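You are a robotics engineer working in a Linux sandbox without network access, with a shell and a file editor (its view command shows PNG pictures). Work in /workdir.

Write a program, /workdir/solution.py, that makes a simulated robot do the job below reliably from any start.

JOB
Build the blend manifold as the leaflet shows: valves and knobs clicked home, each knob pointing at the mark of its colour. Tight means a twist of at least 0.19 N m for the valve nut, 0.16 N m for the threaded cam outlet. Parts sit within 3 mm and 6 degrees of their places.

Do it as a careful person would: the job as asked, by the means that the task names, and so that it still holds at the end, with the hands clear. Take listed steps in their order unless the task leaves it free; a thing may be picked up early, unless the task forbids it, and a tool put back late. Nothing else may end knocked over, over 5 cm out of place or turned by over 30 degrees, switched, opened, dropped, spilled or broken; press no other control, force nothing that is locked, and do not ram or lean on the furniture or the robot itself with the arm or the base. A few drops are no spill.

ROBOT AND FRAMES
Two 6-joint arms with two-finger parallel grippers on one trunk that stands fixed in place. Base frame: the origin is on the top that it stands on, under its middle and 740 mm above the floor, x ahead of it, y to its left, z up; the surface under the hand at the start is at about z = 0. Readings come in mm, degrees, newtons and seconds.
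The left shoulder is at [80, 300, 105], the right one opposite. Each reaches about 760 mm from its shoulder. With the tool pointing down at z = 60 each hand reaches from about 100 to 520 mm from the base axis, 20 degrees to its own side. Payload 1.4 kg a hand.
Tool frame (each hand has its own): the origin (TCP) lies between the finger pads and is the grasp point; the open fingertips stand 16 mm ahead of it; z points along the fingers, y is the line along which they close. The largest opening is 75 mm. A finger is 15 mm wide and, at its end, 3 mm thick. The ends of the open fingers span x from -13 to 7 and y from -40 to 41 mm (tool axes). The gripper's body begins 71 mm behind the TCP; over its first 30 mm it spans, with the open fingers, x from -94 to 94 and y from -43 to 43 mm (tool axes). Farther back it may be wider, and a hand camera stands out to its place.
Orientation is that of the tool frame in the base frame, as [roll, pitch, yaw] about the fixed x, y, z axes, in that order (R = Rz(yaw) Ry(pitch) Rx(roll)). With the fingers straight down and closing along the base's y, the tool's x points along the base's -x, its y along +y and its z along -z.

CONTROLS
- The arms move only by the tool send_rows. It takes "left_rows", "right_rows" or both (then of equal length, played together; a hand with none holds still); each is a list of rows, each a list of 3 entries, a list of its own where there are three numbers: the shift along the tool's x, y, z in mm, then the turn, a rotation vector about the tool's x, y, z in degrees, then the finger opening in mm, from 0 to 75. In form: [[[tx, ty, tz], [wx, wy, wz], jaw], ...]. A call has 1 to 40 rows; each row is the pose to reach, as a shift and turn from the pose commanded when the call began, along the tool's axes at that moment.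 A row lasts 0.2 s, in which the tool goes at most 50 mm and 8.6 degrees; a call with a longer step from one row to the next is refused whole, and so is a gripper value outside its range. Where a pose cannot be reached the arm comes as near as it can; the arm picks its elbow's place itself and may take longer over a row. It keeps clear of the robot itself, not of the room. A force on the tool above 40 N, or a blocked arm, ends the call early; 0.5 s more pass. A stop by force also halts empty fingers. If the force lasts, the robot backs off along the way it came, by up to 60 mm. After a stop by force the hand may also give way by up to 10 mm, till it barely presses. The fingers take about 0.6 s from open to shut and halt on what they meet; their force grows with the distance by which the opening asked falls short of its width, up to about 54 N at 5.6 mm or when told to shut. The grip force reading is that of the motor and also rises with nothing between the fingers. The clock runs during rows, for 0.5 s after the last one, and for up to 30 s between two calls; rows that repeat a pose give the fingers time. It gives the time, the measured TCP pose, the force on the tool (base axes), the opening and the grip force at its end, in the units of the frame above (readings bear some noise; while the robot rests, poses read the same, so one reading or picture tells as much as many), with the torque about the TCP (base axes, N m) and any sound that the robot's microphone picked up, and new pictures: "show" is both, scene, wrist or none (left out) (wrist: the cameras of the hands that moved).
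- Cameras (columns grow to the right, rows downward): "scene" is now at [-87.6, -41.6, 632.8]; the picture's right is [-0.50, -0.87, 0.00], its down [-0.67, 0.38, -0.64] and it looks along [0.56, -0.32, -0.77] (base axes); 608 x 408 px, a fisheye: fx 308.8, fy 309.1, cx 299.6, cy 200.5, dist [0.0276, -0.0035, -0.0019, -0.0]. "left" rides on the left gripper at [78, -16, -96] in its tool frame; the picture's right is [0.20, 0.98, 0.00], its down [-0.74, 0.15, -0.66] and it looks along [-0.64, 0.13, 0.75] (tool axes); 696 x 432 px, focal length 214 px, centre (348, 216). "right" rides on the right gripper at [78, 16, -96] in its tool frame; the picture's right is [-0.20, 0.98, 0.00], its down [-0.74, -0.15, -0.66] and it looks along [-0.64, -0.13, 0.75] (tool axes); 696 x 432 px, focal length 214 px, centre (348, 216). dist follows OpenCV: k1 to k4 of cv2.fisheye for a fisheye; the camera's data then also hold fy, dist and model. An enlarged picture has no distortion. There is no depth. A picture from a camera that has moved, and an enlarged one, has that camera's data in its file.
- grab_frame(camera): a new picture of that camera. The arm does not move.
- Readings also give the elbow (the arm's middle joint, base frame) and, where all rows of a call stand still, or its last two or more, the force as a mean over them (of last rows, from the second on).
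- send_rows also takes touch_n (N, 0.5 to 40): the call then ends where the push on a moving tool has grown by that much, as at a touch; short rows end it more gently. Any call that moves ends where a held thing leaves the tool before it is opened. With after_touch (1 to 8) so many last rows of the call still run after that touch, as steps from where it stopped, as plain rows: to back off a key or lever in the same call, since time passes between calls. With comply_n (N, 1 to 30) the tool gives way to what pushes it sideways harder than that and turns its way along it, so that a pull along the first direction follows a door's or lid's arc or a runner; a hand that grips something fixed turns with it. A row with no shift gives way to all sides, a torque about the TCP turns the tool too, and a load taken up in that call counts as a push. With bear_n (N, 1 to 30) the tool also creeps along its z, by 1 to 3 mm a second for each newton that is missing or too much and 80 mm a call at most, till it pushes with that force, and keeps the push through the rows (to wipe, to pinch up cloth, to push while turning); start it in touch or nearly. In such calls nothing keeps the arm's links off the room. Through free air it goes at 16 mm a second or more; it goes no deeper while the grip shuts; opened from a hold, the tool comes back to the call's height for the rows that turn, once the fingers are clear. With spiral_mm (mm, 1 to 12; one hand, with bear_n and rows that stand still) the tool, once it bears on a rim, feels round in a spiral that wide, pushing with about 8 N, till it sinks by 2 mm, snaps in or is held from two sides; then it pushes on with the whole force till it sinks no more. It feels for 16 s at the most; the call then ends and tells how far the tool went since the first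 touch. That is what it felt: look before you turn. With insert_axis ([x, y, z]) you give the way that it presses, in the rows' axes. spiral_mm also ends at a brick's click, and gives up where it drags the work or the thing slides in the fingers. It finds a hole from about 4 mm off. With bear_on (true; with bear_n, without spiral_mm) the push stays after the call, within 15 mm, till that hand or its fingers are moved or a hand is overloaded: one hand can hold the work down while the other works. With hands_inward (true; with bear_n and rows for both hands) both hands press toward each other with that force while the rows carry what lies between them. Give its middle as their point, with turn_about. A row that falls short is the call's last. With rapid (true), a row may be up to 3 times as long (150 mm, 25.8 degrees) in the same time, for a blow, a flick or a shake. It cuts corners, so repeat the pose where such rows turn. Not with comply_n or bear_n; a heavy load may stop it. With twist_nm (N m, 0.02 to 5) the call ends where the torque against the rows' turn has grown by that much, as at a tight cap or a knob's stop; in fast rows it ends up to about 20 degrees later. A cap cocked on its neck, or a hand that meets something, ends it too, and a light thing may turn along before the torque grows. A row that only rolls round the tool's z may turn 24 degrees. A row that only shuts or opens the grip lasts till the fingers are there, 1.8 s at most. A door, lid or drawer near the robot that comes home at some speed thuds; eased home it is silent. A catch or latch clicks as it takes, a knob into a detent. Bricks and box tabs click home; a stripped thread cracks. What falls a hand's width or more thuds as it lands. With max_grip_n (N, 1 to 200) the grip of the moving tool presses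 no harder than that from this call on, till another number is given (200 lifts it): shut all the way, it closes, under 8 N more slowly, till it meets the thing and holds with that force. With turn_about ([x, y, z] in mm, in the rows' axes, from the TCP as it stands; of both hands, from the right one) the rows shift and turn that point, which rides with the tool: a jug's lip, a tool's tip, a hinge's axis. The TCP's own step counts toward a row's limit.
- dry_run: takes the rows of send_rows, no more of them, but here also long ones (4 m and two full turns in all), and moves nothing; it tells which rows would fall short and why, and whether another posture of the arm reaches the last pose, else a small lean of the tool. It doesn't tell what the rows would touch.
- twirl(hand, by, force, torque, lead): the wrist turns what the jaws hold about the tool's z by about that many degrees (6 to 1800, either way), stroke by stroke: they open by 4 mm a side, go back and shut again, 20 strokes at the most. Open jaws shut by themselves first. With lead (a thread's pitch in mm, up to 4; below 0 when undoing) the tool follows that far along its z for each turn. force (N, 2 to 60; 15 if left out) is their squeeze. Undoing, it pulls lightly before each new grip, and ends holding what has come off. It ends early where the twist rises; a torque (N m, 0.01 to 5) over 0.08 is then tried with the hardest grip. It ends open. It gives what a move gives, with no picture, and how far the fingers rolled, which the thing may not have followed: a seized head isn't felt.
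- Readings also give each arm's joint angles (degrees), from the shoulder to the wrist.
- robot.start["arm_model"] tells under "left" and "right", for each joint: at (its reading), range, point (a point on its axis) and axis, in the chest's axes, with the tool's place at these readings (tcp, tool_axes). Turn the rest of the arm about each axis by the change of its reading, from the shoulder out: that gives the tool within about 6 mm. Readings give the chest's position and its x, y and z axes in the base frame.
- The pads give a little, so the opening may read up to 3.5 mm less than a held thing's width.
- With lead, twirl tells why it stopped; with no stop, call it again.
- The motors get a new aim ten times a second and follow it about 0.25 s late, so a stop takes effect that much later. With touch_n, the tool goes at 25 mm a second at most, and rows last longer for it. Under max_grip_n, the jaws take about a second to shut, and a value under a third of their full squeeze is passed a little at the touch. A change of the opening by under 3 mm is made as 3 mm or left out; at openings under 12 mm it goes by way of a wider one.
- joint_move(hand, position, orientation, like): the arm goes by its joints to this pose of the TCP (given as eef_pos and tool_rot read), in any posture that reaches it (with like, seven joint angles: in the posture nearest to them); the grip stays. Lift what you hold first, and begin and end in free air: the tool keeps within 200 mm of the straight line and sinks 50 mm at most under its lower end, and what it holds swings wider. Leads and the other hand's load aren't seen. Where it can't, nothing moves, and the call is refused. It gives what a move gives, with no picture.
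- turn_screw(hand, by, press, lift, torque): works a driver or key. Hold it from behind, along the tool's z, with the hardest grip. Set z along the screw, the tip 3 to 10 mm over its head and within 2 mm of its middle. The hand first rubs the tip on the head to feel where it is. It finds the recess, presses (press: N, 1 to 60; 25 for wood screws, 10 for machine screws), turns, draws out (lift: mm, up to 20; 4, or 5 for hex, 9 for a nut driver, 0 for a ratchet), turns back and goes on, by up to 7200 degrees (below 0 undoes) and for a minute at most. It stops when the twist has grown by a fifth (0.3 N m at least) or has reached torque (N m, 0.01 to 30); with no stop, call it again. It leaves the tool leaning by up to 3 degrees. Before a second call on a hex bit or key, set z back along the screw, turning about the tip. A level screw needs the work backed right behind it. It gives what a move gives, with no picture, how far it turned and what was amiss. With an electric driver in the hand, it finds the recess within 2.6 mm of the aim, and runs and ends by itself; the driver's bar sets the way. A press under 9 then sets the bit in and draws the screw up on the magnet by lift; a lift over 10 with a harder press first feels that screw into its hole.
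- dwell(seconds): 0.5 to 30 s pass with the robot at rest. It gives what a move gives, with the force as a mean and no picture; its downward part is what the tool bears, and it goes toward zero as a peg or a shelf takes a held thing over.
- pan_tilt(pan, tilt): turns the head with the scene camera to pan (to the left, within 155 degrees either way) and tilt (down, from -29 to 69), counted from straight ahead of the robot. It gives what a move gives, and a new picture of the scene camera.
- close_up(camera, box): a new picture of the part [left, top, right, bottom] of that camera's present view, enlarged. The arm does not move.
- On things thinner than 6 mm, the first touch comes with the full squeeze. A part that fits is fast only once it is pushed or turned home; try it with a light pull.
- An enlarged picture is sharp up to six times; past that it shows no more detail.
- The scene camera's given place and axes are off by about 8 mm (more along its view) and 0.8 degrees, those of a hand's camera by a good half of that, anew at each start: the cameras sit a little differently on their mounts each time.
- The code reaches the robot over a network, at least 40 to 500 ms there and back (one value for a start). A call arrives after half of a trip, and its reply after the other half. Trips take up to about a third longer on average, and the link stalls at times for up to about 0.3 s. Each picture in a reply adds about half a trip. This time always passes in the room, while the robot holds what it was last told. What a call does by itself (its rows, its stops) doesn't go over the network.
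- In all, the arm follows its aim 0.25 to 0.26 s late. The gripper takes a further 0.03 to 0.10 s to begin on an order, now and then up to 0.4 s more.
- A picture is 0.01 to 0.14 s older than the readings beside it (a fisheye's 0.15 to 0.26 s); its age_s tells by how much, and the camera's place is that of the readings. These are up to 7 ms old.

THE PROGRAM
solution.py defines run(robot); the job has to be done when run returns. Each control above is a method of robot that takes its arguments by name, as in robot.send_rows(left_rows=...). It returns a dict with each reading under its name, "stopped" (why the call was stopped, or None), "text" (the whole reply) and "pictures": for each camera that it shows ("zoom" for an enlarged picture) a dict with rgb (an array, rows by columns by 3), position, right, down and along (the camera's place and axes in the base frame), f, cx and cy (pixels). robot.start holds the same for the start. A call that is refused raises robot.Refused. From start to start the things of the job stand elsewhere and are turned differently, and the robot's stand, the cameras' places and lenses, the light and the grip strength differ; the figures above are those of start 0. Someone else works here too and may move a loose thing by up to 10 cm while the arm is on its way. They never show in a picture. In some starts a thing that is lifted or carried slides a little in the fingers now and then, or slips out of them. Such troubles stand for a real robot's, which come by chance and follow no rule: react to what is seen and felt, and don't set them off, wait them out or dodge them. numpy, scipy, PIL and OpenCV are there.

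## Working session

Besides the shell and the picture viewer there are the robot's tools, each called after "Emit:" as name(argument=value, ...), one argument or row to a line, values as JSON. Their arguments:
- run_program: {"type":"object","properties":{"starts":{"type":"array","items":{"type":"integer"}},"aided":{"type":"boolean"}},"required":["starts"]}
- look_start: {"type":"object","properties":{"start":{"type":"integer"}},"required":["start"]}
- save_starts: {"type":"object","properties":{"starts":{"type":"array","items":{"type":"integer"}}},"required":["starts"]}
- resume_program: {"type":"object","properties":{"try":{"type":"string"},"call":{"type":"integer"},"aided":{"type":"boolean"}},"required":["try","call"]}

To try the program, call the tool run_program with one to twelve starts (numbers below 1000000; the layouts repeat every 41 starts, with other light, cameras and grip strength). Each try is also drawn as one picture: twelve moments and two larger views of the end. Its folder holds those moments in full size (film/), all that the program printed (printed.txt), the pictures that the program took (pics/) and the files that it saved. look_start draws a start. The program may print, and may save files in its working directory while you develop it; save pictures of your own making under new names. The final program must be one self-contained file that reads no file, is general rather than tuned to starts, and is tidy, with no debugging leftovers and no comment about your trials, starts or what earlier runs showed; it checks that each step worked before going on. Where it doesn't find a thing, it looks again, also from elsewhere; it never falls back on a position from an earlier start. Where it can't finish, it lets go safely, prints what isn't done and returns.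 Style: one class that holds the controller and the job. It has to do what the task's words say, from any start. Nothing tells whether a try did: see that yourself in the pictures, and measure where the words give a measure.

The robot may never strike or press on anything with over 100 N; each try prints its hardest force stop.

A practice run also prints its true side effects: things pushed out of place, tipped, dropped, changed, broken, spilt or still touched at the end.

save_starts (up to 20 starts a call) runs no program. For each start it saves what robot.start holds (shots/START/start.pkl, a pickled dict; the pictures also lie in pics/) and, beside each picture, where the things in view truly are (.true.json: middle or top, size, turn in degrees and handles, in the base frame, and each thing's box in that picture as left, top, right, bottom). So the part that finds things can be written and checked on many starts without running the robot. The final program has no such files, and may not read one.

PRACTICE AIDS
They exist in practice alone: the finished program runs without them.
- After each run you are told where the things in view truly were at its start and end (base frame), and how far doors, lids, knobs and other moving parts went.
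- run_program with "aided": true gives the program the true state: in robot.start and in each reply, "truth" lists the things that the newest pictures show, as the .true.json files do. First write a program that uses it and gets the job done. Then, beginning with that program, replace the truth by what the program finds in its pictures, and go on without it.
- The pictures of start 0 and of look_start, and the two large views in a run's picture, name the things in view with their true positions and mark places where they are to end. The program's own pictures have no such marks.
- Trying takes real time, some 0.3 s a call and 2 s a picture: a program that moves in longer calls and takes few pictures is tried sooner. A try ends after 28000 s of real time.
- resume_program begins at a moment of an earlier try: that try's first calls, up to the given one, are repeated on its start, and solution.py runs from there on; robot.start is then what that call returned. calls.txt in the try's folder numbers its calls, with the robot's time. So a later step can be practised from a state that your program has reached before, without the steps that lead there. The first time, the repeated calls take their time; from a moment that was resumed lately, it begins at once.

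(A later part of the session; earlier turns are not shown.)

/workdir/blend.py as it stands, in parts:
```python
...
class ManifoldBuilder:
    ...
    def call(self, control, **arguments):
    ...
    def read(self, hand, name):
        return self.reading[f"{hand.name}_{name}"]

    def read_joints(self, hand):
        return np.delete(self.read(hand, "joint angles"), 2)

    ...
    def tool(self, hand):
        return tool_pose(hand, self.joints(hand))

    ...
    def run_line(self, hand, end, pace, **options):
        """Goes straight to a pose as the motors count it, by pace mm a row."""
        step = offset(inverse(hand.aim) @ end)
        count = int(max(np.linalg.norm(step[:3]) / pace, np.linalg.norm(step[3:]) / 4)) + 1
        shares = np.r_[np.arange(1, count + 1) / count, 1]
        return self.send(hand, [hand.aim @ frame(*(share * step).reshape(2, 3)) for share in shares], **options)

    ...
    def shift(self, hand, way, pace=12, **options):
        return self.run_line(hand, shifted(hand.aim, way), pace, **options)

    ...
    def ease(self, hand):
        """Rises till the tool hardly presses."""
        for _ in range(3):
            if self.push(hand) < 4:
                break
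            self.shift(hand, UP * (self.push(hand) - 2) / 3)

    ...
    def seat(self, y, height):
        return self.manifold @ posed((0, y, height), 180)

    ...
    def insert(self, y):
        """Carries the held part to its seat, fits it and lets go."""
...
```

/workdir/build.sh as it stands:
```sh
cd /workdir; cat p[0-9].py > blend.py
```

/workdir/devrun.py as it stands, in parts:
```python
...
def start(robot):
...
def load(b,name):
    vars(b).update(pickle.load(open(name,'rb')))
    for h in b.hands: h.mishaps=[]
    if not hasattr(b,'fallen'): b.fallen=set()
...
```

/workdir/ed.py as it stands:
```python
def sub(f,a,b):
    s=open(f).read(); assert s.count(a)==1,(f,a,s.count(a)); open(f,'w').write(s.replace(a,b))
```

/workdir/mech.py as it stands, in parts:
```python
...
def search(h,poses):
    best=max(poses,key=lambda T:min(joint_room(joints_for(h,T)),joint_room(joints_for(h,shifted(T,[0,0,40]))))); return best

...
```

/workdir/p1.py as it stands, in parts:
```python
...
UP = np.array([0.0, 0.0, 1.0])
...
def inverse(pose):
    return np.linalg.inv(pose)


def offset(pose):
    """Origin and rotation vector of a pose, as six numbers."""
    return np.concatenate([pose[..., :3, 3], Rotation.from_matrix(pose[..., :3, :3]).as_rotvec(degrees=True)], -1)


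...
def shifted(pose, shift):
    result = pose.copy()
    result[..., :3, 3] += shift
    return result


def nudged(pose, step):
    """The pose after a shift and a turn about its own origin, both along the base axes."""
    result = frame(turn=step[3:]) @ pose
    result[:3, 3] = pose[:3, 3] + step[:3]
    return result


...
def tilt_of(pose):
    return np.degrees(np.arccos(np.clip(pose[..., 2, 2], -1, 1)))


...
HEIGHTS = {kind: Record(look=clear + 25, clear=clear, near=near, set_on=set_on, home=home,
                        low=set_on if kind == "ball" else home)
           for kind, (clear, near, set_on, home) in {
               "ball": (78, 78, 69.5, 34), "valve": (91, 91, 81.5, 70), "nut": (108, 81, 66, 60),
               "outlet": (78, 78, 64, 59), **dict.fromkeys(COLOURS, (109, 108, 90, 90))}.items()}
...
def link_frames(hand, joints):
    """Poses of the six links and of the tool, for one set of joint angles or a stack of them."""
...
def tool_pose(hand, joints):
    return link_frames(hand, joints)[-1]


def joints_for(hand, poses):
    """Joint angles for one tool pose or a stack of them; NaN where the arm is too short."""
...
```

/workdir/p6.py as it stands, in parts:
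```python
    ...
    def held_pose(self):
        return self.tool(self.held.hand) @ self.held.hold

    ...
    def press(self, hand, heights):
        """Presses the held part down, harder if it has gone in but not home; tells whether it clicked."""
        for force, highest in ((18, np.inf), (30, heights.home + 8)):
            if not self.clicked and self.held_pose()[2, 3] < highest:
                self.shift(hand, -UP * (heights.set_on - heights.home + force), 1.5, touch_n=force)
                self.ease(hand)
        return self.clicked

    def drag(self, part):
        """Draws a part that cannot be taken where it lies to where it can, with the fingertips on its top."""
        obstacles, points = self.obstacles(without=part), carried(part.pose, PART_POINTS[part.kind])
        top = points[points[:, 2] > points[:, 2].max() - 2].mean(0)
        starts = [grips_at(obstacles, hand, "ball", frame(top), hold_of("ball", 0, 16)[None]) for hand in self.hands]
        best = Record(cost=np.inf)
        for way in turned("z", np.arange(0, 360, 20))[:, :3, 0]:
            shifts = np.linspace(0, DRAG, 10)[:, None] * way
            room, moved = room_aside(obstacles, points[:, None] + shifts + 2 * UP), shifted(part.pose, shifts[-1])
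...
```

```bash
cd /workdir && cat > t66.py <<'E'
import glob,re,collections,sys
C=collections.Counter()
for d in sorted(sum([glob.glob(f'runs/{a}*') for a in sys.argv[1:]],[])):
    try: L=open(d+'/log.txt').read().split('\n')
    except: continue
    cur=None; kind=None
    for l in L:
        w=l.split()
        if len(w)<2: continue
        if w[1]=='===' and w[2]=='STEP': kind=w[4].strip("(',")
        if w[1]=='insert': cur=[]; at=w[0]
        if cur is not None:
            if "touch_n': 18" in l: cur.append('a')
            if "touch_n': 30" in l: cur[-1]='B'
            if w[1] in('let_go','SETBACK'):
                if cur: 
                    C[kind if kind=='valve' else 'knob',''.join(cur),w[1]]+=1
                    if len(cur)>1: print(d,at,kind,''.join(cur),w[1])
                cur=None
for k,v in sorted(C.items()): print(k,v)
E
python t66.py 043 044 045 046 050
```

```text
runs/043_start10 336 valve BBB let_go
runs/043_start13 270 valve BBB let_go
runs/043_start17 310 valve BB let_go
runs/043_start21 274 valve BB let_go
runs/043_start22 198 valve BB let_go
runs/050_start10 332 valve BBBBBB let_go
runs/050_start14 308 valve BBBB let_go
runs/050_start14 416 valve BBBBBBBBBBBaBa SETBACK
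runs/050_start14 574 valve BB let_go
runs/050_start19 211 valve BBB let_go
runs/050_start19 336 valve BBB let_go
runs/050_start23 259 valve BBB let_go
runs/050_start23 327 valve BBa let_go
runs/050_start25 204 valve BBa let_go
runs/050_start27 262 valve BBBBBB let_go
runs/050_start27 382 valve BBBaB let_go
runs/050_start28 224 valve BBa let_go
runs/050_start29 430 valve BBB let_go
runs/050_start42 244 valve BBB let_go
runs/050_start49 197 valve BBa let_go
runs/050_start49 299 valve BBBBBB let_go
runs/050_start56 201 valve Ba let_go
('knob', 'B', 'let_go') 6
('knob', 'a', 'let_go') 63
('valve', 'B', 'let_go') 19
('valve', 'BB', 'let_go') 4
('valve', 'BBB', 'let_go') 7
('valve', 'BBBB', 'let_go') 1
('valve', 'BBBBBB', 'let_go') 3
('valve', 'BBBBBBBBBBBaBa', 'SETBACK') 1
('valve', 'BBBaB', 'let_go') 1
('valve', 'BBa', 'let_go') 4
('valve', 'Ba', 'let_go') 1
('valve', 'a', 'let_go') 29
```

```bash
cd /workdir && cat > t67.py <<'E'
import glob,re,collections,sys
rows=[]
for d in sorted(sum([glob.glob(f'runs/{a}*') for a in sys.argv[1:]],[])):
    try: L=open(d+'/log.txt').read().split('\n')
    except: continue
    cur=None; kind=None
    for l in L:
        w=l.split()
        if len(w)<2: continue
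        if w[1]=='===' and w[2]=='STEP': kind=w[4].strip("(',")
        if w[1]=='insert' and kind=='valve': cur=[]; at=w[0]; hold=None; seat=w[2]; t0=None
        if cur is not None:
            if 'check_hold s' in l and hold is None: hold=re.search(r'check_hold (s\S+) n \d+ (\[.*?\]) (t\d+ h\S+)',l).groups()
            m=re.search(r'\. (\w) \d+ (\{.*?\})? *\[(.*?)\] t(\d+) r(\S+) F \[(.*?)\]',l)
            if m and m[2] and ': 7' in m[2] and t0 is None: t0=(m[1],int(m[4]),m[5]); z0=float(m[3].split()[2])
            if m and m[2] and (': 18' in m[2] or ': 30' in m[2]):
                cur.append(('|' if '18' in m[2] else '')+f"{float(m[3].split()[2])+float(hold[1].strip('[]').split()[2]):.0f}"+('*' if 'snap' in l else ''))
            if w[1] in('let_go','SETBACK'):
                if cur: rows.append((t0[1],f"{d[5:]:12s}{at:>4} {seat:>6} {t0} {hold[0]} {' '.join(hold[1].split())} {hold[2]} {' '.join(cur)[:60]}"))
                cur=None
for r in sorted(rows): print(r[1])
E
python t67.py 043 050
```

```text
043_start12  294  37.50 ('r', 7, '25') s0.88 [ 1.9 0.5 -14.4] t1 h180 |71*
043_start16  312  37.50 ('r', 8, '16') s0.81 [ 2.6 0.4 -15.5] t1 h180 |72 69*
043_start6   206 112.50 ('r', 8, '34') s0.84 [ 1.3 0. -15. ] t0 h180 |71*
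050_start56  292  37.50 ('r', 8, '11') s0.87 [ 1.4 0.1 -12.8] t1 h-180 |70*
043_start13  217 112.50 ('r', 10, '104') s0.87 [ -1.8 -0. -15. ] t1 h-180 |73 70*
043_start16  356 -37.50 ('r', 10, '-102') s0.86 [ -3.7 0.4 -14.7] t0 h-180 |73 69*
043_start17  254  37.50 ('r', 11, '-100') s0.84 [ -1.3 0.3 -15. ] t0 h180 |74 70*
043_start21  366  37.50 ('r', 11, '95') s0.82 [ -1.7 0.3 -16.2] t0 h-180 |70*
043_start21  403 -37.50 ('r', 11, '-100') s0.79 [ -2.3 0.3 -15.3] t0 h-180 |70*
050_start28  173 112.50 ('r', 11, '104') s0.81 [ -2.2 0.3 -15.2] t1 h-180 |74 70*
050_start28  280 -37.50 ('r', 11, '-102') s0.78 [ -3.7 0.4 -15. ] t2 h-180 |75 70*
043_start16  202 112.50 ('l', 18, '-27') s0.78 [ 3.1 0.1 -14.9] t0 h-180 |70*
043_start20  276  37.50 ('r', 19, '-83') s0.81 [ -4.8 0.2 -15.5] t0 h180 |70*
043_start10  211 112.50 ('r', 20, '-97') s0.82 [ -4.6 0.2 -15.2] t0 h180 |71*
043_start22  287  37.50 ('r', 20, '-106') s0.89 [ -2.4 0.2 -13.2] t2 h-180 |70*
043_start6   253  37.50 ('r', 20, '-93') s0.83 [ -5.3 0. -17.1] t1 h-180 |72*
050_start14  259 112.50 ('r', 20, '-93') s0.92 [ -4.1 0.2 -13.9] t2 h-180 |70*
050_start14  574 -37.50 ('r', 20, '-100') s0.85 [ -5.4 0.4 -14.5] t1 h180 |75 73 |74 70*
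050_start19  211 112.50 ('r', 20, '-98') s0.88 [ -4.3 0.1 -15.5] t1 h-180 |74 72 |74 72 |73 68*
050_start19  284  37.50 ('r', 20, '-88') s0.89 [ -4.3 0.2 -14. ] t1 h-180 |70*
050_start27  262  37.50 ('r', 20, '-101') s0.85 [ -5.2 0.4 -15.9] t2 h180 |76 74 |75 74 |75 73 |74 72 |74 73 |74 69*
050_start29  382  37.50 ('r', 20, '-80') s0.78 [ -5.4 0.4 -13. ] t0 h-180 |74 70*
050_start29  430 -37.50 ('r', 20, '-94') s0.82 [ -4.2 0.2 -17.3] t1 h-180 |75 74 |75 73 |74 70*
050_start42  196 112.50 ('r', 20, '-96') s0.80 [ -3.8 0.2 -13.2] t0 h180 |70*
050_start42  554 -37.50 ('r', 20, '82') s0.75 [ -5.5 0.2 -15.1] t1 h-180 |69*
050_start49  299  37.50 ('r', 20, '-104') s0.87 [ -4.9 0.4 -15.3] t1 h180 |74 73 |75 73 |73 71 |72 71 |72 71 |72 68*
043_start10  260  37.50 ('r', 21, '-103') s0.76 [ -3.1 0.1 -13.6] t1 h-180 |74 70*
043_start10  336 -37.50 ('r', 21, '-94') s0.85 [ -5.1 0.2 -13.7] t1 h180 |74 72 |74 72 |73 69*
043_start12  197 112.50 ('r', 21, '-92') s0.82 [ -4.9 0.5 -14.9] t0 h-180 |71*
043_start12  357 -37.50 ('r', 21, '-99') s0.80 [ -4.4 0.6 -12.7] t0 h180 |75 70*
043_start13  270  37.50 ('r', 21, '-84') s0.90 [ -4.2 0. -14.1] t0 h-180 |73 72 |73 72 |74 69*
043_start13  338 -37.50 ('r', 21, '-97') s0.90 [ -4.5 0.1 -13.9] t0 h-180 |74 70*
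043_start14  207 112.50 ('r', 21, '-93') s0.89 [ -5.3 0.2 -14.3] t1 h-180 |73 69*
043_start14  262  37.50 ('r', 21, '-85') s0.92 [ -4.1 0.3 -14.7] t0 h-180 |71*
043_start17  201 112.50 ('r', 21, '-98') s0.75 [ -3.3 0.1 -15.4] t1 h-180 |74 70*
043_start17  310 -37.50 ('r', 21, '102') s0.81 [ -7.9 0.3 -15.1] t1 h-180 |73 71 |73 69*
043_start18  195 112.50 ('l', 21, '107') s0.77 [ -4.6 -0.4 -15.5] t1 h180 |72*
043_start18  222  37.50 ('r', 21, '-100') s0.84 [ -4.4 0.3 -15.6] t1 h-180 |73 70*
043_start20  199 112.50 ('r', 21, '-88') s0.94 [ -4.5 0.1 -16. ] t1 h-180 |71*
043_start21  274 112.50 ('r', 21, '-92') s0.83 [ -3.6 0.3 -14.7] t0 h180 |75 71 |72 68*
043_start22  198 112.50 ('r', 21, '-104') s0.85 [ -5.1 0.1 -14.7] t2 h-180 |74 73 |74 70*
050_start10  257  37.50 ('r', 21, '-86') s0.85 [ -5.5 0.2 -14.3] t2 h180 |70*
050_start10  332 -37.50 ('r', 21, '-94') s0.91 [ -5.4 0.3 -15.7] t1 h180 |74 73 |75 73 |74 72 |73 72 |74 72 |72 69*
050_start14  308  37.50 ('r', 21, '-102') s0.91 [ -3.3 0.3 -15.4] t1 h-180 |74 73 |74 73 |73 72 |73 69*
050_start14  416 -37.50 ('r', 21, '-99') s1.00 [ -6.6 0.2 -17.4] t2 h-180 |75 74 |75 74 |74 73 |74 73 |73 72 |73 72 |73 72 |72 71 |73 
050_start19  336 -37.50 ('r', 21, '-96') s0.97 [ -4.1 0.3 -14.2] t0 h-180 |73 72 |74 73 |74 69*
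050_start23  259  37.50 ('r', 21, '-103') s0.79 [ -4.7 0.1 -14.4] t2 h-180 |74 72 |74 73 |74 68*
050_start25  334 -37.50 ('r', 21, '-90') s0.85 [ -2.8 0.1 -12.7] t1 h180 |71*
050_start26  201 112.50 ('r', 21, '-88') s0.88 [ -3.8 0.3 -14.3] t0 h-180 |71*
050_start26  293  37.50 ('r', 21, '-100') s0.89 [ -4.2 0.3 -15. ] t0 h180 |73 70*
050_start26  345 -37.50 ('r', 21, '100') s0.91 [ -4.6 0.4 -16.1] t0 h180 |70*
050_start27  382 -37.50 ('r', 21, '101') s0.71 [ -4.2 0.2 -13.8] t1 h-180 |74 73 |74 74 |74 72 |84 |74 69*
050_start28  224  37.50 ('r', 21, '-98') s0.97 [ -3.9 0.2 -15.4] t2 h-180 |74 73 |74 74 |70*
050_start49  197 112.50 ('r', 21, '-91') s0.81 [ -4.1 0.4 -16.1] t1 h180 |74 73 |74 73 |70*
050_start56  345 -37.50 ('r', 21, '92') s0.76 [ -3.9 0.1 -12.8] t0 h180 |70*
043_start14  367 -37.50 ('r', 22, '-99') s0.87 [ -3.3 0.3 -13.6] t0 h180 |70*
043_start18  271 -37.50 ('r', 22, '-96') s0.86 [ -3.5 0.4 -14. ] t3 h-180 |70*
043_start20  323 -37.50 ('r', 22, '-94') s0.99 [ -7.2 -0. -17.1] t2 h-180 |74 70*
043_start22  336 -37.50 ('r', 22, '95') s0.76 [ -3.3 0.1 -14.2] t2 h-180 |71*
043_start6   330 -37.50 ('r', 22, '106') s0.80 [ -7. 0. -13.2] t2 h-180 |74 71*
050_start10  206 112.50 ('r', 22, '-96') s0.80 [ -4.2 0.2 -14.8] t1 h-180 |72*
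050_start23  204 112.50 ('l', 22, '-99') s0.95 [ -4.3 -0. -14.2] t0 h180 |72 69*
050_start23  327 -37.50 ('r', 22, '-97') s0.82 [ -3.6 0.4 -15.1] t1 h180 |75 74 |76 74 |72*
050_start25  204 112.50 ('r', 22, '-82') s0.82 [ -6.3 0.2 -15. ] t2 h-180 |75 73 |75 72 |71*
050_start25  275  37.50 ('r', 22, '-91') s0.80 [ -3.7 0.1 -13.6] t1 h-180 |72 70*
050_start27  212 112.50 ('r', 22, '100') s0.82 [ -3.3 0.1 -14.7] t2 h-180 |71*
050_start29  233 112.50 ('r', 22, '-86') s0.80 [ -4.3 0.4 -14. ] t1 h180 |70*
050_start42  244  37.50 ('r', 22, '-106') s0.79 [ -3.9 0.3 -14.3] t1 h-180 |76 73 |75 74 |74 70*
050_start49  409 -37.50 ('r', 22, '98') s0.70 [ -7.1 0.3 -14.4] t3 h-180 |73 71*
050_start56  201 112.50 ('r', 22, '-97') s0.88 [ -4.2 0.2 -14.5] t1 h-180 |74 72 |70*
```

```bash
cd /workdir && sed -n 425,432p runs/050_start14/calls.txt | cut -c1-150; grep -n "SAG\|PLAY" p1.py; grep -n "def weight_torque" -A14 p1.py; grep -n "def link_frames" -A16 p1.py; grep -n "HEIGHTS" -A10 p4.py | head -40
cat > solution.py <<'E'
import os; os.environ["OPENBLAS_NUM_THREADS"]="1"
import sys; sys.path.insert(0,'/workdir')
from devrun import *
def run(robot):
    b=start(robot); blend.print=log; h=b.hand; h.jaw=0
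    var=open('/workdir/var.txt').read().strip()
    T=b.tool(h); down=(T[:3,:3].T@-UP).round(3).tolist()
    def show(r):
        T=b.tool(h); print(var,T[:3,3].round(1),f't{180-tilt_of(T):.1f}',b.read(h,'contact_force'),b.read(h,'width'),r['time_s'],r['stopped'],[l[:200] for l in r['text'].split('\n') if l and not l.startswith(('time_s','left','right','chest','head pan','truth','stopped','stops so'))])
    still=lambda n:{h.name+'_rows':[[[0,0,0],[0,0,0],0]]*n}
    show(b.call('dwell',seconds=0.5))
    for step in var.split(';'):
        try: show(b.call('send_rows',**eval(f'dict({step})',{'still':still,'down':down})))
        except Setback as e: print(e)
E
echo "050_start14 427" > resume.txt; echo "**still(15),bear_n=18,insert_axis=down;**still(15),bear_n=26,insert_axis=down;**still(15),bear_n=26,insert_axis=down,comply_n=2" > var.txt
```

```text
425 843.7 s send_rows
426 844.9 s send_rows
427 846.1 s send_rows
428 849.2 s send_rows
429 852.5 s send_rows
430 853.7 s send_rows
431 855.1 s send_rows
432 856.3 s send_rows
212:SAG = np.array([0, 0.045, 0.04, 0.37, 0.15, 0])
213:PLAY = np.array([0, 0, 0, 0.11, 0.18, 0])
304:def weight_torque(hand, joints):
305-    """Torque of the arm's own weight about each joint, in N m."""
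306-    frames = link_frames(hand, np.nan_to_num(joints))
307-    origins = [pose[..., :3, 3] for pose in frames]
308-    forward = frames[5][..., :3, 2]
309-    centres = [(origins[n] + origins[n + 1]) / 2 for n in (1, 2, 3)] + [origins[4] + n * forward for n in (20, 75)]
310-    torque = np.zeros(np.shape(joints))
311-    for joint in range(1, 5):
312-        axis = frames[joint][..., :3, 1] if joint < 4 else hand.side * frames[joint][..., :3, 0]
313-        lever = sum(mass * (centre - origins[joint]) for mass, centre in list(zip(LINK_MASS, centres))[joint - 1:])
314-        torque[..., joint] = 9.81e-3 * np.cross(axis, -lever)[..., 2]
315-    return torque
316-
317-
318-def joint_path(hand, stations, pace=(38, 7.5)):
259:def link_frames(hand, joints):
260-    """Poses of the six links and of the tool, for one set of joint angles or a stack of them."""
261-    angles = np.moveaxis(np.asarray(joints, float), -1, 0)
262-    side = hand.side
263-    turns = (turned("z", side * angles[0]), *turned("y", angles[1:4]),
264-             turned("x", side * (angles[4] - 90)), turned("z", side * angles[5]), np.eye(4))
265-    pose, frames = hand.base, []
266-    for link, turn in zip(LINKS, turns):
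267-        pose = pose @ shifted(turn, link)
268-        frames.append(pose)
269-    return frames
270-
271-
272-def tool_pose(hand, joints):
273-    return link_frames(hand, joints)[-1]
274-
275-
```

Emit:
resume_program(
  try="050_start14",
  call=427,
)

```text
start 14: the program ran to its end; ended at 859 s after 4 calls; force stops 0; side effects: blend valve is still touched; picture: runs/051_start14/film.png
truly, at the start (base frame, mm): check ball middle [452.0, -99.0, 8.0], turned -172.0 degrees; check ball middle [336.0, 217.0, 8.0], turned 74.0 degrees; check ball middle [424.0, -57.0, 8.0], turned -62.0 degrees; metering valve middle [234.0, 250.0, 12.0], turned -81.0 degrees; valve nut middle [170.0, -241.0, 9.0], turned -150.0 degrees; blue knob middle [428.0, -567.0, 10.0], turned -42.0 degrees; metering valve middle [364.0, 149.0, 11.0], turned 88.0 degrees; valve nut middle [251.0, -468.0, 9.0], turned 17.0 degrees; yellow knob middle [411.0, -332.0, 10.0], turned -112.0 degrees; metering valve middle [450.0, 83.0, 12.0], turned -94.0 degrees; valve nut middle [212.0, -364.0, 9.0], turned 56.0 degrees; green knob middle [410.0, -464.0, 10.0], turned -37.0 degrees; threaded cam outlet middle [373.0, -56.0, 14.0], turned -4.0 degrees; leaflet middle [607.0, -278.0, 133.0], turned -92.0 degrees; manifold parts board middle [238.0, 86.0, 9.0], turned -93.0 degrees
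truly, at the end (base frame, mm): check ball middle [299.0, -169.0, 34.0], turned 124.0 degrees; metering valve middle [300.0, -243.0, 70.0], turned 95.0 degrees; valve nut middle [170.0, -241.0, 9.0], turned -150.0 degrees; metering valve middle [301.0, -167.0, 70.0], turned -17.0 degrees; valve nut middle [251.0, -468.0, 9.0], turned 17.0 degrees; yellow knob middle [411.0, -332.0, 10.0], turned -112.0 degrees; metering valve middle [300.0, -92.0, 70.0], turned 167.0 degrees; valve nut middle [212.0, -364.0, 9.0], turned 56.0 degrees; threaded cam outlet middle [442.0, -42.0, 14.0], turned -9.0 degrees; leaflet middle [607.0, -278.0, 133.0], turned -92.0 degrees; manifold parts board middle [238.0, 86.0, 9.0], turned -93.0 degrees
**still(15),bear_n=18,insert_axis=down;**still(15),bear_n=26,insert_axis=down;**still(15),bear_n=26,insert_axis=down,comply_n=2 [ 294.8 -237.6   98.3] t21.2 [-0.2, 0.4, 0.7] 16.3 847.4 None []
**still(15),bear_n=18,insert_axis=down;**still(15),bear_n=26,insert_axis=down;**still(15),bear_n=26,insert_axis=down,comply_n=2 [ 296.5 -239.7   90.4] t22.8 [-7.4, 5.8, 18.7] 16.3 851.2 None []
**still(15),bear_n=18,insert_axis=down;**still(15),bear_n=26,insert_axis=down;**still(15),bear_n=26,insert_axis=down,comply_n=2 [ 295.3 -241.5   86.1] t23.2 [-11.7, 10.7, 26.3] 16.3 855.0 None []
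**still(15),bear_n=18,insert_axis=down;**still(15),bear_n=26,insert_axis=down;**still(15),bear_n=26,insert_axis=down,comply_n=2 [ 292.7 -238.1   81.5] t30.4 [-4.2, 3.3, 23.7] 16.3 858.9 None ['heard: snap']
```

```bash
cd /workdir && cat > solution.py <<'E'
import os; os.environ["OPENBLAS_NUM_THREADS"]="1"
import sys; sys.path.insert(0,'/workdir')
from devrun import *
def run(robot):
    b=start(robot); blend.print=log; h=b.hand; h.jaw=0
    def show(tag,r=None):
        T=b.tool(h); r=r or b.reading; print(tag,T[:3,3].round(1),f't{180-tilt_of(T):.1f} r{b.read_joints(h)[5]:.1f}',b.read(h,'contact_force'),b.read(h,'width'),r['time_s'],r['stopped'],[l[:200] for l in r['text'].split('\n') if l and not l.startswith(('time_s','left','right','chest','head pan','truth','stopped','stops so'))])
    b.call('dwell',seconds=0.5); show('start')
    exec(open('/workdir/var.txt').read(),globals(),locals())
E
cat > var.txt <<'E'
b.shift(h,-UP*29,1.5,touch_n=18,comply_n=2); show('18')
b.ease(h); show('ease')
if not b.clicked:
    b.shift(h,-UP*41,1.5,touch_n=30,comply_n=2); show('30')
    b.ease(h); show('ease')
E
```

```text
(no output)
```

Emit:
resume_program(
  try="050_start14",
  call=427,
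)

```text
start 14: the program ran to its end; ended at 851 s after 2 calls; force stops 0; side effects: blend valve is still touched; picture: runs/052_start14/film.png
truly, at the start (base frame, mm): check ball middle [452.0, -99.0, 8.0], turned -172.0 degrees; check ball middle [336.0, 217.0, 8.0], turned 74.0 degrees; check ball middle [424.0, -57.0, 8.0], turned -62.0 degrees; metering valve middle [234.0, 250.0, 12.0], turned -81.0 degrees; valve nut middle [170.0, -241.0, 9.0], turned -150.0 degrees; blue knob middle [428.0, -567.0, 10.0], turned -42.0 degrees; metering valve middle [364.0, 149.0, 11.0], turned 88.0 degrees; valve nut middle [251.0, -468.0, 9.0], turned 17.0 degrees; yellow knob middle [411.0, -332.0, 10.0], turned -112.0 degrees; metering valve middle [450.0, 83.0, 12.0], turned -94.0 degrees; valve nut middle [212.0, -364.0, 9.0], turned 56.0 degrees; green knob middle [410.0, -464.0, 10.0], turned -37.0 degrees; threaded cam outlet middle [373.0, -56.0, 14.0], turned -4.0 degrees; leaflet middle [607.0, -278.0, 133.0], turned -92.0 degrees; manifold parts board middle [238.0, 86.0, 9.0], turned -93.0 degrees
truly, at the end (base frame, mm): metering valve middle [301.0, -243.0, 74.0], turned 94.0 degrees; valve nut middle [170.0, -241.0, 9.0], turned -150.0 degrees; metering valve middle [301.0, -167.0, 70.0], turned -17.0 degrees; valve nut middle [251.0, -468.0, 9.0], turned 17.0 degrees; yellow knob middle [411.0, -332.0, 10.0], turned -112.0 degrees; metering valve middle [300.0, -92.0, 70.0], turned 167.0 degrees; valve nut middle [212.0, -364.0, 9.0], turned 56.0 degrees; threaded cam outlet middle [442.0, -42.0, 14.0], turned -9.0 degrees; leaflet middle [607.0, -278.0, 133.0], turned -92.0 degrees; manifold parts board middle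 [238.0, 86.0, 9.0], turned -93.0 degrees
start [ 294.8 -237.6   98.3] t21.2 r-99.3 [-0.2, 0.4, 0.7] 16.3 847.4 None []
18 [ 297.3 -239.7   92.6] t23.3 r-99.1 [-2.8, 1.4, 1.7] 16.3 850.5 stopped in row 12 (right hand): the force on the tool changed by as much as was asked; the commanded pose now lies on the row's line, as far along as the tool got []
ease [ 297.3 -239.7   92.6] t23.3 r-99.1 [-2.8, 1.4, 1.7] 16.3 850.5 stopped in row 12 (right hand): the force on the tool changed by as much as was asked; the commanded pose now lies on the row's line, as far along as the tool got []
```

```bash
cd /workdir && cat > var.txt <<'E'
b.clicked=False
b.shift(h,-UP*8,1.5); show('in'); base=h.aim; data=[]
rng=np.random.default_rng(1)
for i in range(16):
    step=np.r_[rng.uniform(-7,7,2),rng.uniform(-4,0),rng.uniform(-2.5,2.5,3)]
    aim=nudged(base,step); rows=offset(inverse(h.aim)@np.array([aim]*4))
    r=b.call('send_rows',**{h.name+'_rows':[[x[:3].tolist(),x[3:].tolist(),0] for x in rows]}); h.aim=aim
    data.append((joints_for(h,aim),b.read_joints(h),b.read(h,'contact_force'),b.read(h,'torque'),link_frames(h,b.read_joints(h)),r['stopped']))
show('end')
pickle.dump(data,open('/workdir/stiff.pkl','wb'))
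E
sed -n 195,258p p1.py; grep -n "def nudged" -A5 p1.py
```

```text
              [block("grey", (-51.6, 51.6), (-77.5, 77.5), (BOARD_TOP,))]
              + [lathe("any", (radius, top), centre=centre) for centre, *radii, top in SOCKETS for radius in radii])
ANCHORS = {"manifold": MANIFOLD, "board": BOARD}
# The leaflet's frame lies under the middle of its front edge; x points to its back.
LEAFLET_SIDE = ((0, 4), (150, 263), (158, 263), (193, 0), (0, 0))
LEAFLET = shape([piece("white", [(x, y, z) for x, z in LEAFLET_SIDE for y in (-210, 210)])],
                [block("wood", (-45, 0), (-230, 230), (0,))])
LEAFLET_FACE = shape([piece("white", LEAFLET.points[:4])])
WALL = block("wall", (400, 700), (-1500, 1500), (0, 800))

# ---------------------------------------------------------------- the robot

SIDES = {"left": -1, "right": 1}
SHOULDERS = {"left": (60, 300, 105), "right": (60, -300, 105)}
JOINT_RANGE = np.array([[-148, 173], [-88, 118], [2, 175], [-88, 88], [20, 160], [-118, 118]], float)
LINKS = np.array([[0, 0, 0], [20, 0, 0], [0, 0, 264], [-60, 0, 245], [0, 0, 73.9], [0, 0, 0], [44.1, 0, 166.3]])
LINK_MASS = (1.3, 1.0, 0.45, 0.4, 0.55)
SAG = np.array([0, 0.045, 0.04, 0.37, 0.15, 0])
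PLAY = np.array([0, 0, 0, 0.11, 0.18, 0])
TUCKED = np.array([0, -10, 95, 80, 90, 0.0])
PARKED = np.array([-140, 35, 45, 80, 90, 0.0])
DOWNWARD = np.diag([-1.0, 1, -1, 1])

# A finger's sections in the tool frame: z, the x of its slanted side, and its thickness.
FINGER = ((16, -5.5, 2), (0, -18, 4.5), (-22, -38, 10), (-39, -59, 17), (-52, -90, 24), (-69, -94, 24))
PALM = [block("black", (-94, 7), (-43, 43), (-88, -69)), block("black", (0, 7), (-30, 30), (-69, -61)),
        block("black", (-92, -70), (-15, 15), (-108, -88)),
        lathe("black", (30, -145), (30, -88), centre=(-44, 0), count=8)]
LINK_SOLIDS = (
    [lathe("black", (40, -105), (44, -40), (44, 30), count=8)],
    [block("white", (-33, 33), (-36, 36), (-33, 297))],
    [block("black", (-92, 36), (-42, 42), (-36, 70)), block("white", (-92, -28), (-32, 32), (70, 275))],
    [block("black", (-45, 45), (-35, 35), (-30, 105))],
    [block("black", (-60, 45), (-33, 33), (-33, 33))])
STAND = [lathe("black", (54, 0), (54, 46)), lathe("black", (36, 46), (36, 100)),
         piece("black", np.vstack([circle(25, 100, (-15, 0)), circle(25, 480, (-135, 0))]))]
FOOT_PLATES = [block("black", (22, 98), (y - 101, y + 101), (0, 5)) for y in (-300, 300)]


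def fingers(jaw):
    return [piece("black", [(x, side * (jaw / 2 + y), z) for z, slant, thickness in sections
                            for x in (slant, 6.5) for y in (0, thickness)])
            for sections in zip(FINGER, FINGER[1:]) for side in (-1, 1)]


def camera_solids(side):
    middle = 16 * side
    return [piece("black", [(x, middle + y, z) for x, z in ((80, -127), (100, -108), (85, -91), (64, -108))
                            for y in (-17, 17)]),
            block("black", (-17, 80), (-8, 8) + np.array(middle / 2), (-131, -112))]


@lru_cache(maxsize=None)
def hand_points(side, jaw):
    """Points on the gripper in the tool frame, and the room that each of them should keep."""
    points = np.vstack([skin(fingers(jaw)[:2], 5), skin(fingers(jaw)[2:], 14), skin(PALM + camera_solids(side), 22)])
    return points, np.clip((16 - points[:, 2]) / 10, 0, 9)


FOREARM_POINTS = {2: skin([block("white", (-92, -28), (-32, 32), (150, 275))], 45),
                  3: skin(LINK_SOLIDS[3], 45), 4: skin(LINK_SOLIDS[4], 45)}
PART_POINTS = {kind: skin(model.solids, 8) for kind, model in PARTS.items()}


60:def nudged(pose, step):
61-    """The pose after a shift and a turn about its own origin, both along the base axes."""
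62-    result = frame(turn=step[3:]) @ pose
63-    result[:3, 3] = pose[:3, 3] + step[:3]
64-    return result
65-
```

Emit:
resume_program(
  try="050_start14",
  call=427,
)

```text
start 14: the program ran to its end; ended at 876 s after 18 calls; force stops 0; side effects: blend valve is still touched; picture: runs/053_start14/film.png
truly, at the start (base frame, mm): check ball middle [452.0, -99.0, 8.0], turned -172.0 degrees; check ball middle [336.0, 217.0, 8.0], turned 74.0 degrees; check ball middle [424.0, -57.0, 8.0], turned -62.0 degrees; metering valve middle [234.0, 250.0, 12.0], turned -81.0 degrees; valve nut middle [170.0, -241.0, 9.0], turned -150.0 degrees; blue knob middle [428.0, -567.0, 10.0], turned -42.0 degrees; metering valve middle [364.0, 149.0, 11.0], turned 88.0 degrees; valve nut middle [251.0, -468.0, 9.0], turned 17.0 degrees; yellow knob middle [411.0, -332.0, 10.0], turned -112.0 degrees; metering valve middle [450.0, 83.0, 12.0], turned -94.0 degrees; valve nut middle [212.0, -364.0, 9.0], turned 56.0 degrees; green knob middle [410.0, -464.0, 10.0], turned -37.0 degrees; threaded cam outlet middle [373.0, -56.0, 14.0], turned -4.0 degrees; leaflet middle [607.0, -278.0, 133.0], turned -92.0 degrees; manifold parts board middle [238.0, 86.0, 9.0], turned -93.0 degrees
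truly, at the end (base frame, mm): metering valve middle [301.0, -243.0, 74.0], turned 95.0 degrees; valve nut middle [170.0, -241.0, 9.0], turned -150.0 degrees; metering valve middle [301.0, -167.0, 70.0], turned -17.0 degrees; valve nut middle [251.0, -468.0, 9.0], turned 17.0 degrees; yellow knob middle [411.0, -332.0, 10.0], turned -112.0 degrees; metering valve middle [300.0, -92.0, 70.0], turned 167.0 degrees; valve nut middle [212.0, -364.0, 9.0], turned 56.0 degrees; threaded cam outlet middle [442.0, -42.0, 14.0], turned -9.0 degrees; leaflet middle [607.0, -278.0, 133.0], turned -92.0 degrees; manifold parts board middle [238.0, 86.0, 9.0], turned -93.0 degrees
start [ 294.8 -237.6   98.3] t21.2 r-99.3 [-0.2, 0.4, 0.7] 16.3 847.4 None []
in [ 294.9 -238.4   94.4] t21.3 r-99.4 [-3.5, 2.4, 4.4] 16.3 849.6 None []
end [ 297.5 -239.9   90.9] t23.1 r-98.6 [-7.5, 7.2, 14.7] 16.3 875.4 None []
```

```bash
cd /workdir && cat > t68.py <<'E'
import pickle,numpy as np
np.set_printoptions(precision=2,suppress=True,linewidth=160)
D=pickle.load(open('stiff.pkl','rb')); X=[];Y=[]
for qa,q,F,T,fr,st in D:
    tcp=fr[-1][:3,3]; axes=[fr[0][:3,2],fr[1][:3,1],fr[2][:3,1],fr[3][:3,1],fr[4][:3,0],fr[5][:3,2]]
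    tau=np.array([a@(np.cross((tcp-f[:3,3])/1000,F)+T) for a,f in zip(axes,fr)])
    X.append(tau);Y.append(q-qa); print(tau,q-qa,F,st)
X=np.array(X);Y=np.array(Y)
for j in range(6): print(j,np.polyfit(X[:,j],Y[:,j],1),(X[:,j]@Y[:,j])/(X[:,j]@X[:,j]),np.corrcoef(X[:,j],Y[:,j])[0,1].round(2))
E
python t68.py
```

```text
[ 0.25 -1.72 -1.49  0.54  0.48  0.12] [-0.37 -0.26 -0.77  2.12  1.28 -0.78] [-3.9, 0.1, 8.9] None
[ 1.16 -1.63 -1.35  0.43 -0.14  0.11] [ 0.15 -0.31 -0.74  1.19 -0.32  0.11] [-5.8, 3.3, 7.8] None
[-0.26 -0.27 -1.05 -0.57  0.47 -0.16] [-0.37 -0.32 -0.47  0.74  1.06 -1.1 ] [3.8, -0.2, 1.3] None
[ 0.25 -0.47 -1.24 -0.56  0.16 -0.08] [-0.09  0.46 -0.84 -0.42  0.58  0.58] [1.8, 1.7, 2.2] None
[ 1.16 -2.65 -2.55  0.58  0.34  0.16] [-0.36 -0.16 -0.82  2.36 -0.16  0.29] [-7.0, 3.3, 13.5] None
[ 1.38 -1.62 -2.16 -0.22 -0.17 -0.01] [-0.59  0.03 -1.23  0.53 -0.77 -0.83] [-3.7, 5.1, 7.8] None
[-0.25 -0.61 -0.25  0.29  0.28  0.11] [-0.94  0.17 -0.65 -0.82  0.71 -1.36] [-1.3, -1.5, 2.7] None
[ 1.06 -1.25 -1.29  0.13 -0.15  0.01] [-0.16  0.38 -1.03  0.78 -0.15 -0.45] [-4.1, 3.3, 6.0] None
[-0.73  0.34  0.03 -0.33  0.45 -0.05] [-0.95  0.37 -0.58  0.27  1.21 -1.36] [3.9, -2.0, -1.8] None
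[ 0.44 -0.35 -0.46 -0.11 -0.15 -0.02] [-0.15 -0.13 -0.35 -1.1   0.44 -0.67] [-1.0, 1.5, 1.4] None
[ 0.65 -1.48 -1.69 -0.    0.17 -0.01] [-0.26 -0.6  -0.42 -0.87 -0.19 -1.45] [-2.5, 1.9, 7.0] None
[-0.31 -0.18 -1.   -0.6   0.49 -0.14] [-0.78  0.17 -0.55  0.21  0.73 -1.27] [4.0, -0.2, 1.0] None
[ 1.06 -2.18 -1.64  0.69  0.02  0.25] [ 0.   -0.08 -0.85  1.42 -0.54  0.51] [-7.4, 2.8, 10.4] None
[-0.51  0.22  1.01  0.62  0.18  0.02] [-0.06  0.15 -0.56  1.66  0.66 -0.72] [-1.3, -3.0, -0.9] None
[ 1.9  -2.78 -3.23  0.02 -0.04  0.07] [ 0.38  0.09 -0.99  1.03 -1.01  0.22] [-6.4, 6.5, 13.4] None
[ 2.14 -3.03 -3.48  0.06 -0.01  0.08] [-0.07 -0.14 -0.87  0.78 -0.78 -0.05] [-7.5, 7.2, 14.7] None
0 [ 0.27 -0.44] 0.01745168784851388 0.61
1 [0.1  0.12] 0.048808344245757855 0.38
2 [ 0.12 -0.57] 0.3690289620839422 0.57
3 [1.37 0.53] 1.5525837614914029 0.58
4 [ 2.27 -0.17] 1.9573418998393042 0.75
5 [ 3.25 -0.61] 1.7594934874030634 0.5
```

```bash
cd /workdir && grep -n "HEIGHTS =" -B3 -A10 p1.py p4.py | cut -c1-150; cat > var.txt <<'E'
b.clicked=False
hold=inverse(b.tool(h))@b.seat(-37.5,81)
C=np.array([.2,.15,.15,1.5,2.3,3])
for force in (18,30):
    q=joints_for(h,h.aim)
    slopes=approx_fprime(q,lambda q,h=h,hold=hold:(tool_pose(h,q)@hold)[2,3],1e-3)
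    push=tool_pose(h,q-C*slopes*0.0573*force*1.3)
    print('push',(push-h.aim)[:3,3].round(1),offset(inverse(h.aim)@push)[3:].round(1))
    b.shift(h,-UP*11,1.5,touch_n=7); show('in')
    q=joints_for(h,h.aim)
    push=shifted(tool_pose(h,q-C*slopes*0.0573*force*1.3),-5*UP)
    b.run_line(h,push,1.5,touch_n=force); show(force)
    b.ease(h); show('ease')
    if b.clicked: break
E
```

```text
p1.py-177-STEPS = ([(kind, y) for kind in ("ball", "valve", "nut") for y in BORES]
p1.py-178-         + list(zip(COLOURS, BORES)) + [("outlet", OUTLET_HOLE)])
p1.py-179-# Heights of a part's middle on the manifold: clear of all, just over the rim, set on its seat, and home.
p1.py:180:HEIGHTS = {kind: Record(look=clear + 25, clear=clear, near=near, set_on=set_on, home=home,
p1.py-181-                        low=set_on if kind == "ball" else home)
p1.py-182-           for kind, (clear, near, set_on, home) in {
p1.py-183-               "ball": (78, 78, 69.5, 34), "valve": (91, 91, 81.5, 70), "nut": (108, 81, 66, 60),
p1.py-184-               "outlet": (78, 78, 64, 59), **dict.fromkeys(COLOURS, (109, 108, 90, 90))}.items()}
p1.py-185-CLICKING, THREADED = ("valve", *COLOURS), ("nut", "outlet")
p1.py-186-PITCH, THREAD, OVERRUN = 2.0, 1080, 500
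p1.py-187-PLACE_TOLERANCE, TURN_TOLERANCE = 3, 6
p1.py-188-
p1.py-189-BOARD_TOP = 8.8
p1.py-190-SOCKETS = [((x, pitch * n), outer, inner, top)
```

Emit:
resume_program(
  try="050_start14",
  call=427,
)

```text
start 14: the program ran to its end; ended at 866 s after 8 calls; force stops 0; side effects: blend valve is still touched; picture: runs/054_start14/film.png
truly, at the start (base frame, mm): check ball middle [452.0, -99.0, 8.0], turned -172.0 degrees; check ball middle [336.0, 217.0, 8.0], turned 74.0 degrees; check ball middle [424.0, -57.0, 8.0], turned -62.0 degrees; metering valve middle [234.0, 250.0, 12.0], turned -81.0 degrees; valve nut middle [170.0, -241.0, 9.0], turned -150.0 degrees; blue knob middle [428.0, -567.0, 10.0], turned -42.0 degrees; metering valve middle [364.0, 149.0, 11.0], turned 88.0 degrees; valve nut middle [251.0, -468.0, 9.0], turned 17.0 degrees; yellow knob middle [411.0, -332.0, 10.0], turned -112.0 degrees; metering valve middle [450.0, 83.0, 12.0], turned -94.0 degrees; valve nut middle [212.0, -364.0, 9.0], turned 56.0 degrees; green knob middle [410.0, -464.0, 10.0], turned -37.0 degrees; threaded cam outlet middle [373.0, -56.0, 14.0], turned -4.0 degrees; leaflet middle [607.0, -278.0, 133.0], turned -92.0 degrees; manifold parts board middle [238.0, 86.0, 9.0], turned -93.0 degrees
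truly, at the end (base frame, mm): metering valve middle [300.0, -242.0, 70.0], turned 94.0 degrees; valve nut middle [170.0, -241.0, 9.0], turned -150.0 degrees; metering valve middle [301.0, -167.0, 70.0], turned -17.0 degrees; valve nut middle [251.0, -468.0, 9.0], turned 17.0 degrees; yellow knob middle [411.0, -332.0, 10.0], turned -112.0 degrees; metering valve middle [300.0, -92.0, 70.0], turned 167.0 degrees; valve nut middle [212.0, -364.0, 9.0], turned 56.0 degrees; threaded cam outlet middle [442.0, -42.0, 14.0], turned -9.0 degrees; leaflet middle [607.0, -278.0, 133.0], turned -92.0 degrees; manifold parts board middle [238.0, 86.0, 9.0], turned -93.0 degrees
start [ 294.8 -237.6   98.3] t21.2 r-99.3 [-0.2, 0.4, 0.7] 16.3 847.4 None []
push [-13.9   7.  -15.7] [-1.1 -5.9 -0.7]
in [ 295.2 -238.1   96.9] t21.3 r-99.3 [-1.0, 0.2, -0.5] 16.3 849.2 stopped in row 5 (right hand): the force on the tool changed by as much as was asked; the commanded pose now lies on the row's line, as far along as the tool got []
18 [ 295.4 -238.4   91.7] t21.3 r-99.7 [-1.9, -1.0, 0.7] 16.3 853.9 stopped in row 19 (right hand): the force on the tool changed by as much as was asked; the commanded pose now lies on the row's line, as far along as the tool got []
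ease [ 295.4 -238.4   91.7] t21.3 r-99.7 [-1.9, -1.0, 0.7] 16.3 853.9 stopped in row 19 (right hand): the force on the tool changed by as much as was asked; the commanded pose now lies on the row's line, as far along as the tool got []
push [-23.9  11.8 -25.1] [-1.7 -9.8 -1.1]
in [ 295.5 -238.3   91.7] t21.3 r-99.8 [-1.5, -0.6, -1.1] 16.3 855.4 stopped in row 4 (right hand): the force on the tool changed by as much as was asked; the commanded pose now lies on the row's line, as far along as the tool got []
30 [ 292.1 -239.1   82.1] t20.8 r-99.6 [-2.6, 2.2, 22.1] 16.3 861.8 None ['heard: snap']
ease [ 293.2 -236.    87.2] t19.2 r-99.8 [5.5, -7.1, -1.1] 16.3 865.4 None []
```

```bash
cd /workdir && cat > var.txt <<'E'
b.clicked=False
b.shift(h,-UP*11,1.5); show('in'); base=h.aim=h.aim; base=shifted(base,-UP*4); data=[]
rng=np.random.default_rng(2); q0=joints_for(h,base)
for i in range(40):
    aim=tool_pose(h,q0+rng.uniform(-1,1,6)*(1.2,.5,.5,2.,2.5,2)); rows=offset(inverse(h.aim)@np.array([aim]*5))
    r=b.call('send_rows',**{h.name+'_rows':[[x[:3].tolist(),x[3:].tolist(),0] for x in rows]}); h.aim=aim
    data.append((joints_for(h,aim),b.read_joints(h),b.read(h,'contact_force'),b.read(h,'torque'),link_frames(h,b.read_joints(h)),r['stopped'],b.clicked))
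show('end')
pickle.dump(data,open('/workdir/stiff.pkl','wb'))
E
cat > t68.py <<'E'
import pickle,numpy as np
np.set_printoptions(precision=2,suppress=True,linewidth=160)
D=pickle.load(open('stiff.pkl','rb')); X=[];Y=[]
for qa,q,F,T,fr,st,c in D:
    tcp=fr[-1][:3,3]; axes=[fr[0][:3,2],fr[1][:3,1],fr[2][:3,1],fr[3][:3,1],fr[4][:3,0],fr[5][:3,2]]
    tau=np.array([a@(np.cross((tcp-f[:3,3])/1000,F)+T) for a,f in zip(axes,fr)])
    X.append(tau);Y.append(q-qa)
    if st or F[2]<5: print(len(X),F,st)
X=np.array(X);Y=np.array(Y)
for j in range(6): print(j,np.polyfit(X[:,j],Y[:,j],1),1/np.polyfit(Y[:,j],X[:,j],1)[0],np.corrcoef(X[:,j],Y[:,j])[0,1].round(2),X[:,j].mean().round(2),Y[:,j].mean().round(2))
E
```

```text
(no output)
```

Emit:
resume_program(
  try="050_start14",
  call=427,
)

```text
start 14: the program ran to its end; ended at 922 s after 42 calls; force stops 0; side effects: blend valve is still touched; picture: runs/055_start14/film.png
truly, at the start (base frame, mm): check ball middle [452.0, -99.0, 8.0], turned -172.0 degrees; check ball middle [336.0, 217.0, 8.0], turned 74.0 degrees; check ball middle [424.0, -57.0, 8.0], turned -62.0 degrees; metering valve middle [234.0, 250.0, 12.0], turned -81.0 degrees; valve nut middle [170.0, -241.0, 9.0], turned -150.0 degrees; blue knob middle [428.0, -567.0, 10.0], turned -42.0 degrees; metering valve middle [364.0, 149.0, 11.0], turned 88.0 degrees; valve nut middle [251.0, -468.0, 9.0], turned 17.0 degrees; yellow knob middle [411.0, -332.0, 10.0], turned -112.0 degrees; metering valve middle [450.0, 83.0, 12.0], turned -94.0 degrees; valve nut middle [212.0, -364.0, 9.0], turned 56.0 degrees; green knob middle [410.0, -464.0, 10.0], turned -37.0 degrees; threaded cam outlet middle [373.0, -56.0, 14.0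], turned -4.0 degrees; leaflet middle [607.0, -278.0, 133.0], turned -92.0 degrees; manifold parts board middle [238.0, 86.0, 9.0], turned -93.0 degrees
truly, at the end (base frame, mm): metering valve middle [301.0, -243.0, 72.0], turned 101.0 degrees; valve nut middle [170.0, -241.0, 9.0], turned -150.0 degrees; metering valve middle [301.0, -167.0, 70.0], turned -17.0 degrees; valve nut middle [251.0, -468.0, 9.0], turned 17.0 degrees; yellow knob middle [411.0, -332.0, 10.0], turned -112.0 degrees; metering valve middle [300.0, -92.0, 70.0], turned 167.0 degrees; valve nut middle [212.0, -364.0, 9.0], turned 56.0 degrees; threaded cam outlet middle [442.0, -42.0, 14.0], turned -9.0 degrees; leaflet middle [607.0, -278.0, 133.0], turned -92.0 degrees; manifold parts board middle [238.0, 86.0, 9.0], turned -93.0 degrees
start [ 294.8 -237.6   98.3] t21.2 r-99.3 [-0.2, 0.4, 0.7] 16.3 847.4 None []
in [ 296.2 -238.6   92.8] t22.2 r-99.3 [-2.8, 2.8, 9.7] 16.1 850.0 None []
end [ 298.1 -240.7   88.7] t21.5 r-100.6 [-8.7, 4.4, 10.5] 16.5 922.2 None []
```

```bash
cd /workdir && python t68.py
```

```text
14 [-5.7, 0.4, 4.2] None
24 [-5.3, -0.5, 1.0] None
26 [-1.2, 0.8, 4.6] None
29 [0.1, -4.4, 1.4] None
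30 [-0.2, 1.0, 4.7] None
32 [0.5, 1.6, 3.6] None
33 [0.0, -3.0, 0.5] None
39 [-2.5, 2.1, 3.7] None
0 [ 0.13 -0.27] 0.3220249872860512 0.64 1.26 -0.11
1 [0.2  0.25] 0.4149127131529429 0.7 -2.23 -0.2
2 [ 0.06 -0.64] 0.4255641380266072 0.38 -2.44 -0.79
3 [1.87 0.73] 4.051812824338792 0.68 0.16 1.02
4 [2.96 0.42] 4.599315169307429 0.8 0.24 1.12
5 [ 6.17 -0.54] 9.857346147669446 0.79 0.04 -0.26
```

```bash
cd /workdir && mkdir -p bak9 && cp p?.py bak9/ && python - <<'E'
from ed import sub
sub('p6.py','''        """Presses the held part down, harder if it has gone in but not home; tells whether it clicked."""
        for force, highest in ((18, np.inf), (30, heights.home + 8)):
            if not self.clicked and self.held_pose()[2, 3] < highest:
                self.shift(hand, -UP * (heights.set_on - heights.home + force), 1.5, touch_n=force)
                self.ease(hand)
        return self.clicked
''','''        """Presses the held part down, harder if it has gone in but not home; tells whether it clicked.

        Each soft joint is led by as much as it will yield, so that the push does not cock the part.
        """
        for force, highest in ((18, np.inf), (30, heights.home + 8)):
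            rest, height = hand.aim, self.held_pose()[2, 3]
            if not self.clicked and height < highest:
                joints = joints_for(hand, rest)
                slopes = approx_fprime(joints, lambda angles: (tool_pose(hand, angles) @ self.held.hold)[2, 3], 1e-3)
                lead = tool_pose(hand, joints - YIELD * force * np.degrees(slopes) / 1000)
                self.run_line(hand, shifted(lead, (heights.home - 5 - height) * UP), 1.5, touch_n=force)
                self.run_line(hand, shifted(rest, (self.held_pose()[2, 3] - height) * UP), 6)
                self.ease(hand)
        return self.clicked
''')
sub('p1.py','''PLAY = np.array([0, 0, 0, 0.11, 0.18, 0])
''','''PLAY = np.array([0, 0, 0, 0.11, 0.18, 0])
YIELD = np.array([0.25, 0.25, 0.25, 2.3, 3.5, 5])
''')
E
sed -n 205,216p p1.py; sh build.sh
cat > var.txt <<'E'
b.clicked=False
b.held=Record(kind='valve',hand=h,hold=inverse(b.tool(h))@b.seat(-37.5,81))
print(b.press(h,HEIGHTS['valve'])); show('end')
E
```

```text
# ---------------------------------------------------------------- the robot

SIDES = {"left": -1, "right": 1}
SHOULDERS = {"left": (60, 300, 105), "right": (60, -300, 105)}
JOINT_RANGE = np.array([[-148, 173], [-88, 118], [2, 175], [-88, 88], [20, 160], [-118, 118]], float)
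LINKS = np.array([[0, 0, 0], [20, 0, 0], [0, 0, 264], [-60, 0, 245], [0, 0, 73.9], [0, 0, 0], [44.1, 0, 166.3]])
LINK_MASS = (1.3, 1.0, 0.45, 0.4, 0.55)
SAG = np.array([0, 0.045, 0.04, 0.37, 0.15, 0])
PLAY = np.array([0, 0, 0, 0.11, 0.18, 0])
YIELD = np.array([0.25, 0.25, 0.25, 2.3, 3.5, 5])
TUCKED = np.array([0, -10, 95, 80, 90, 0.0])
PARKED = np.array([-140, 35, 45, 80, 90, 0.0])
```

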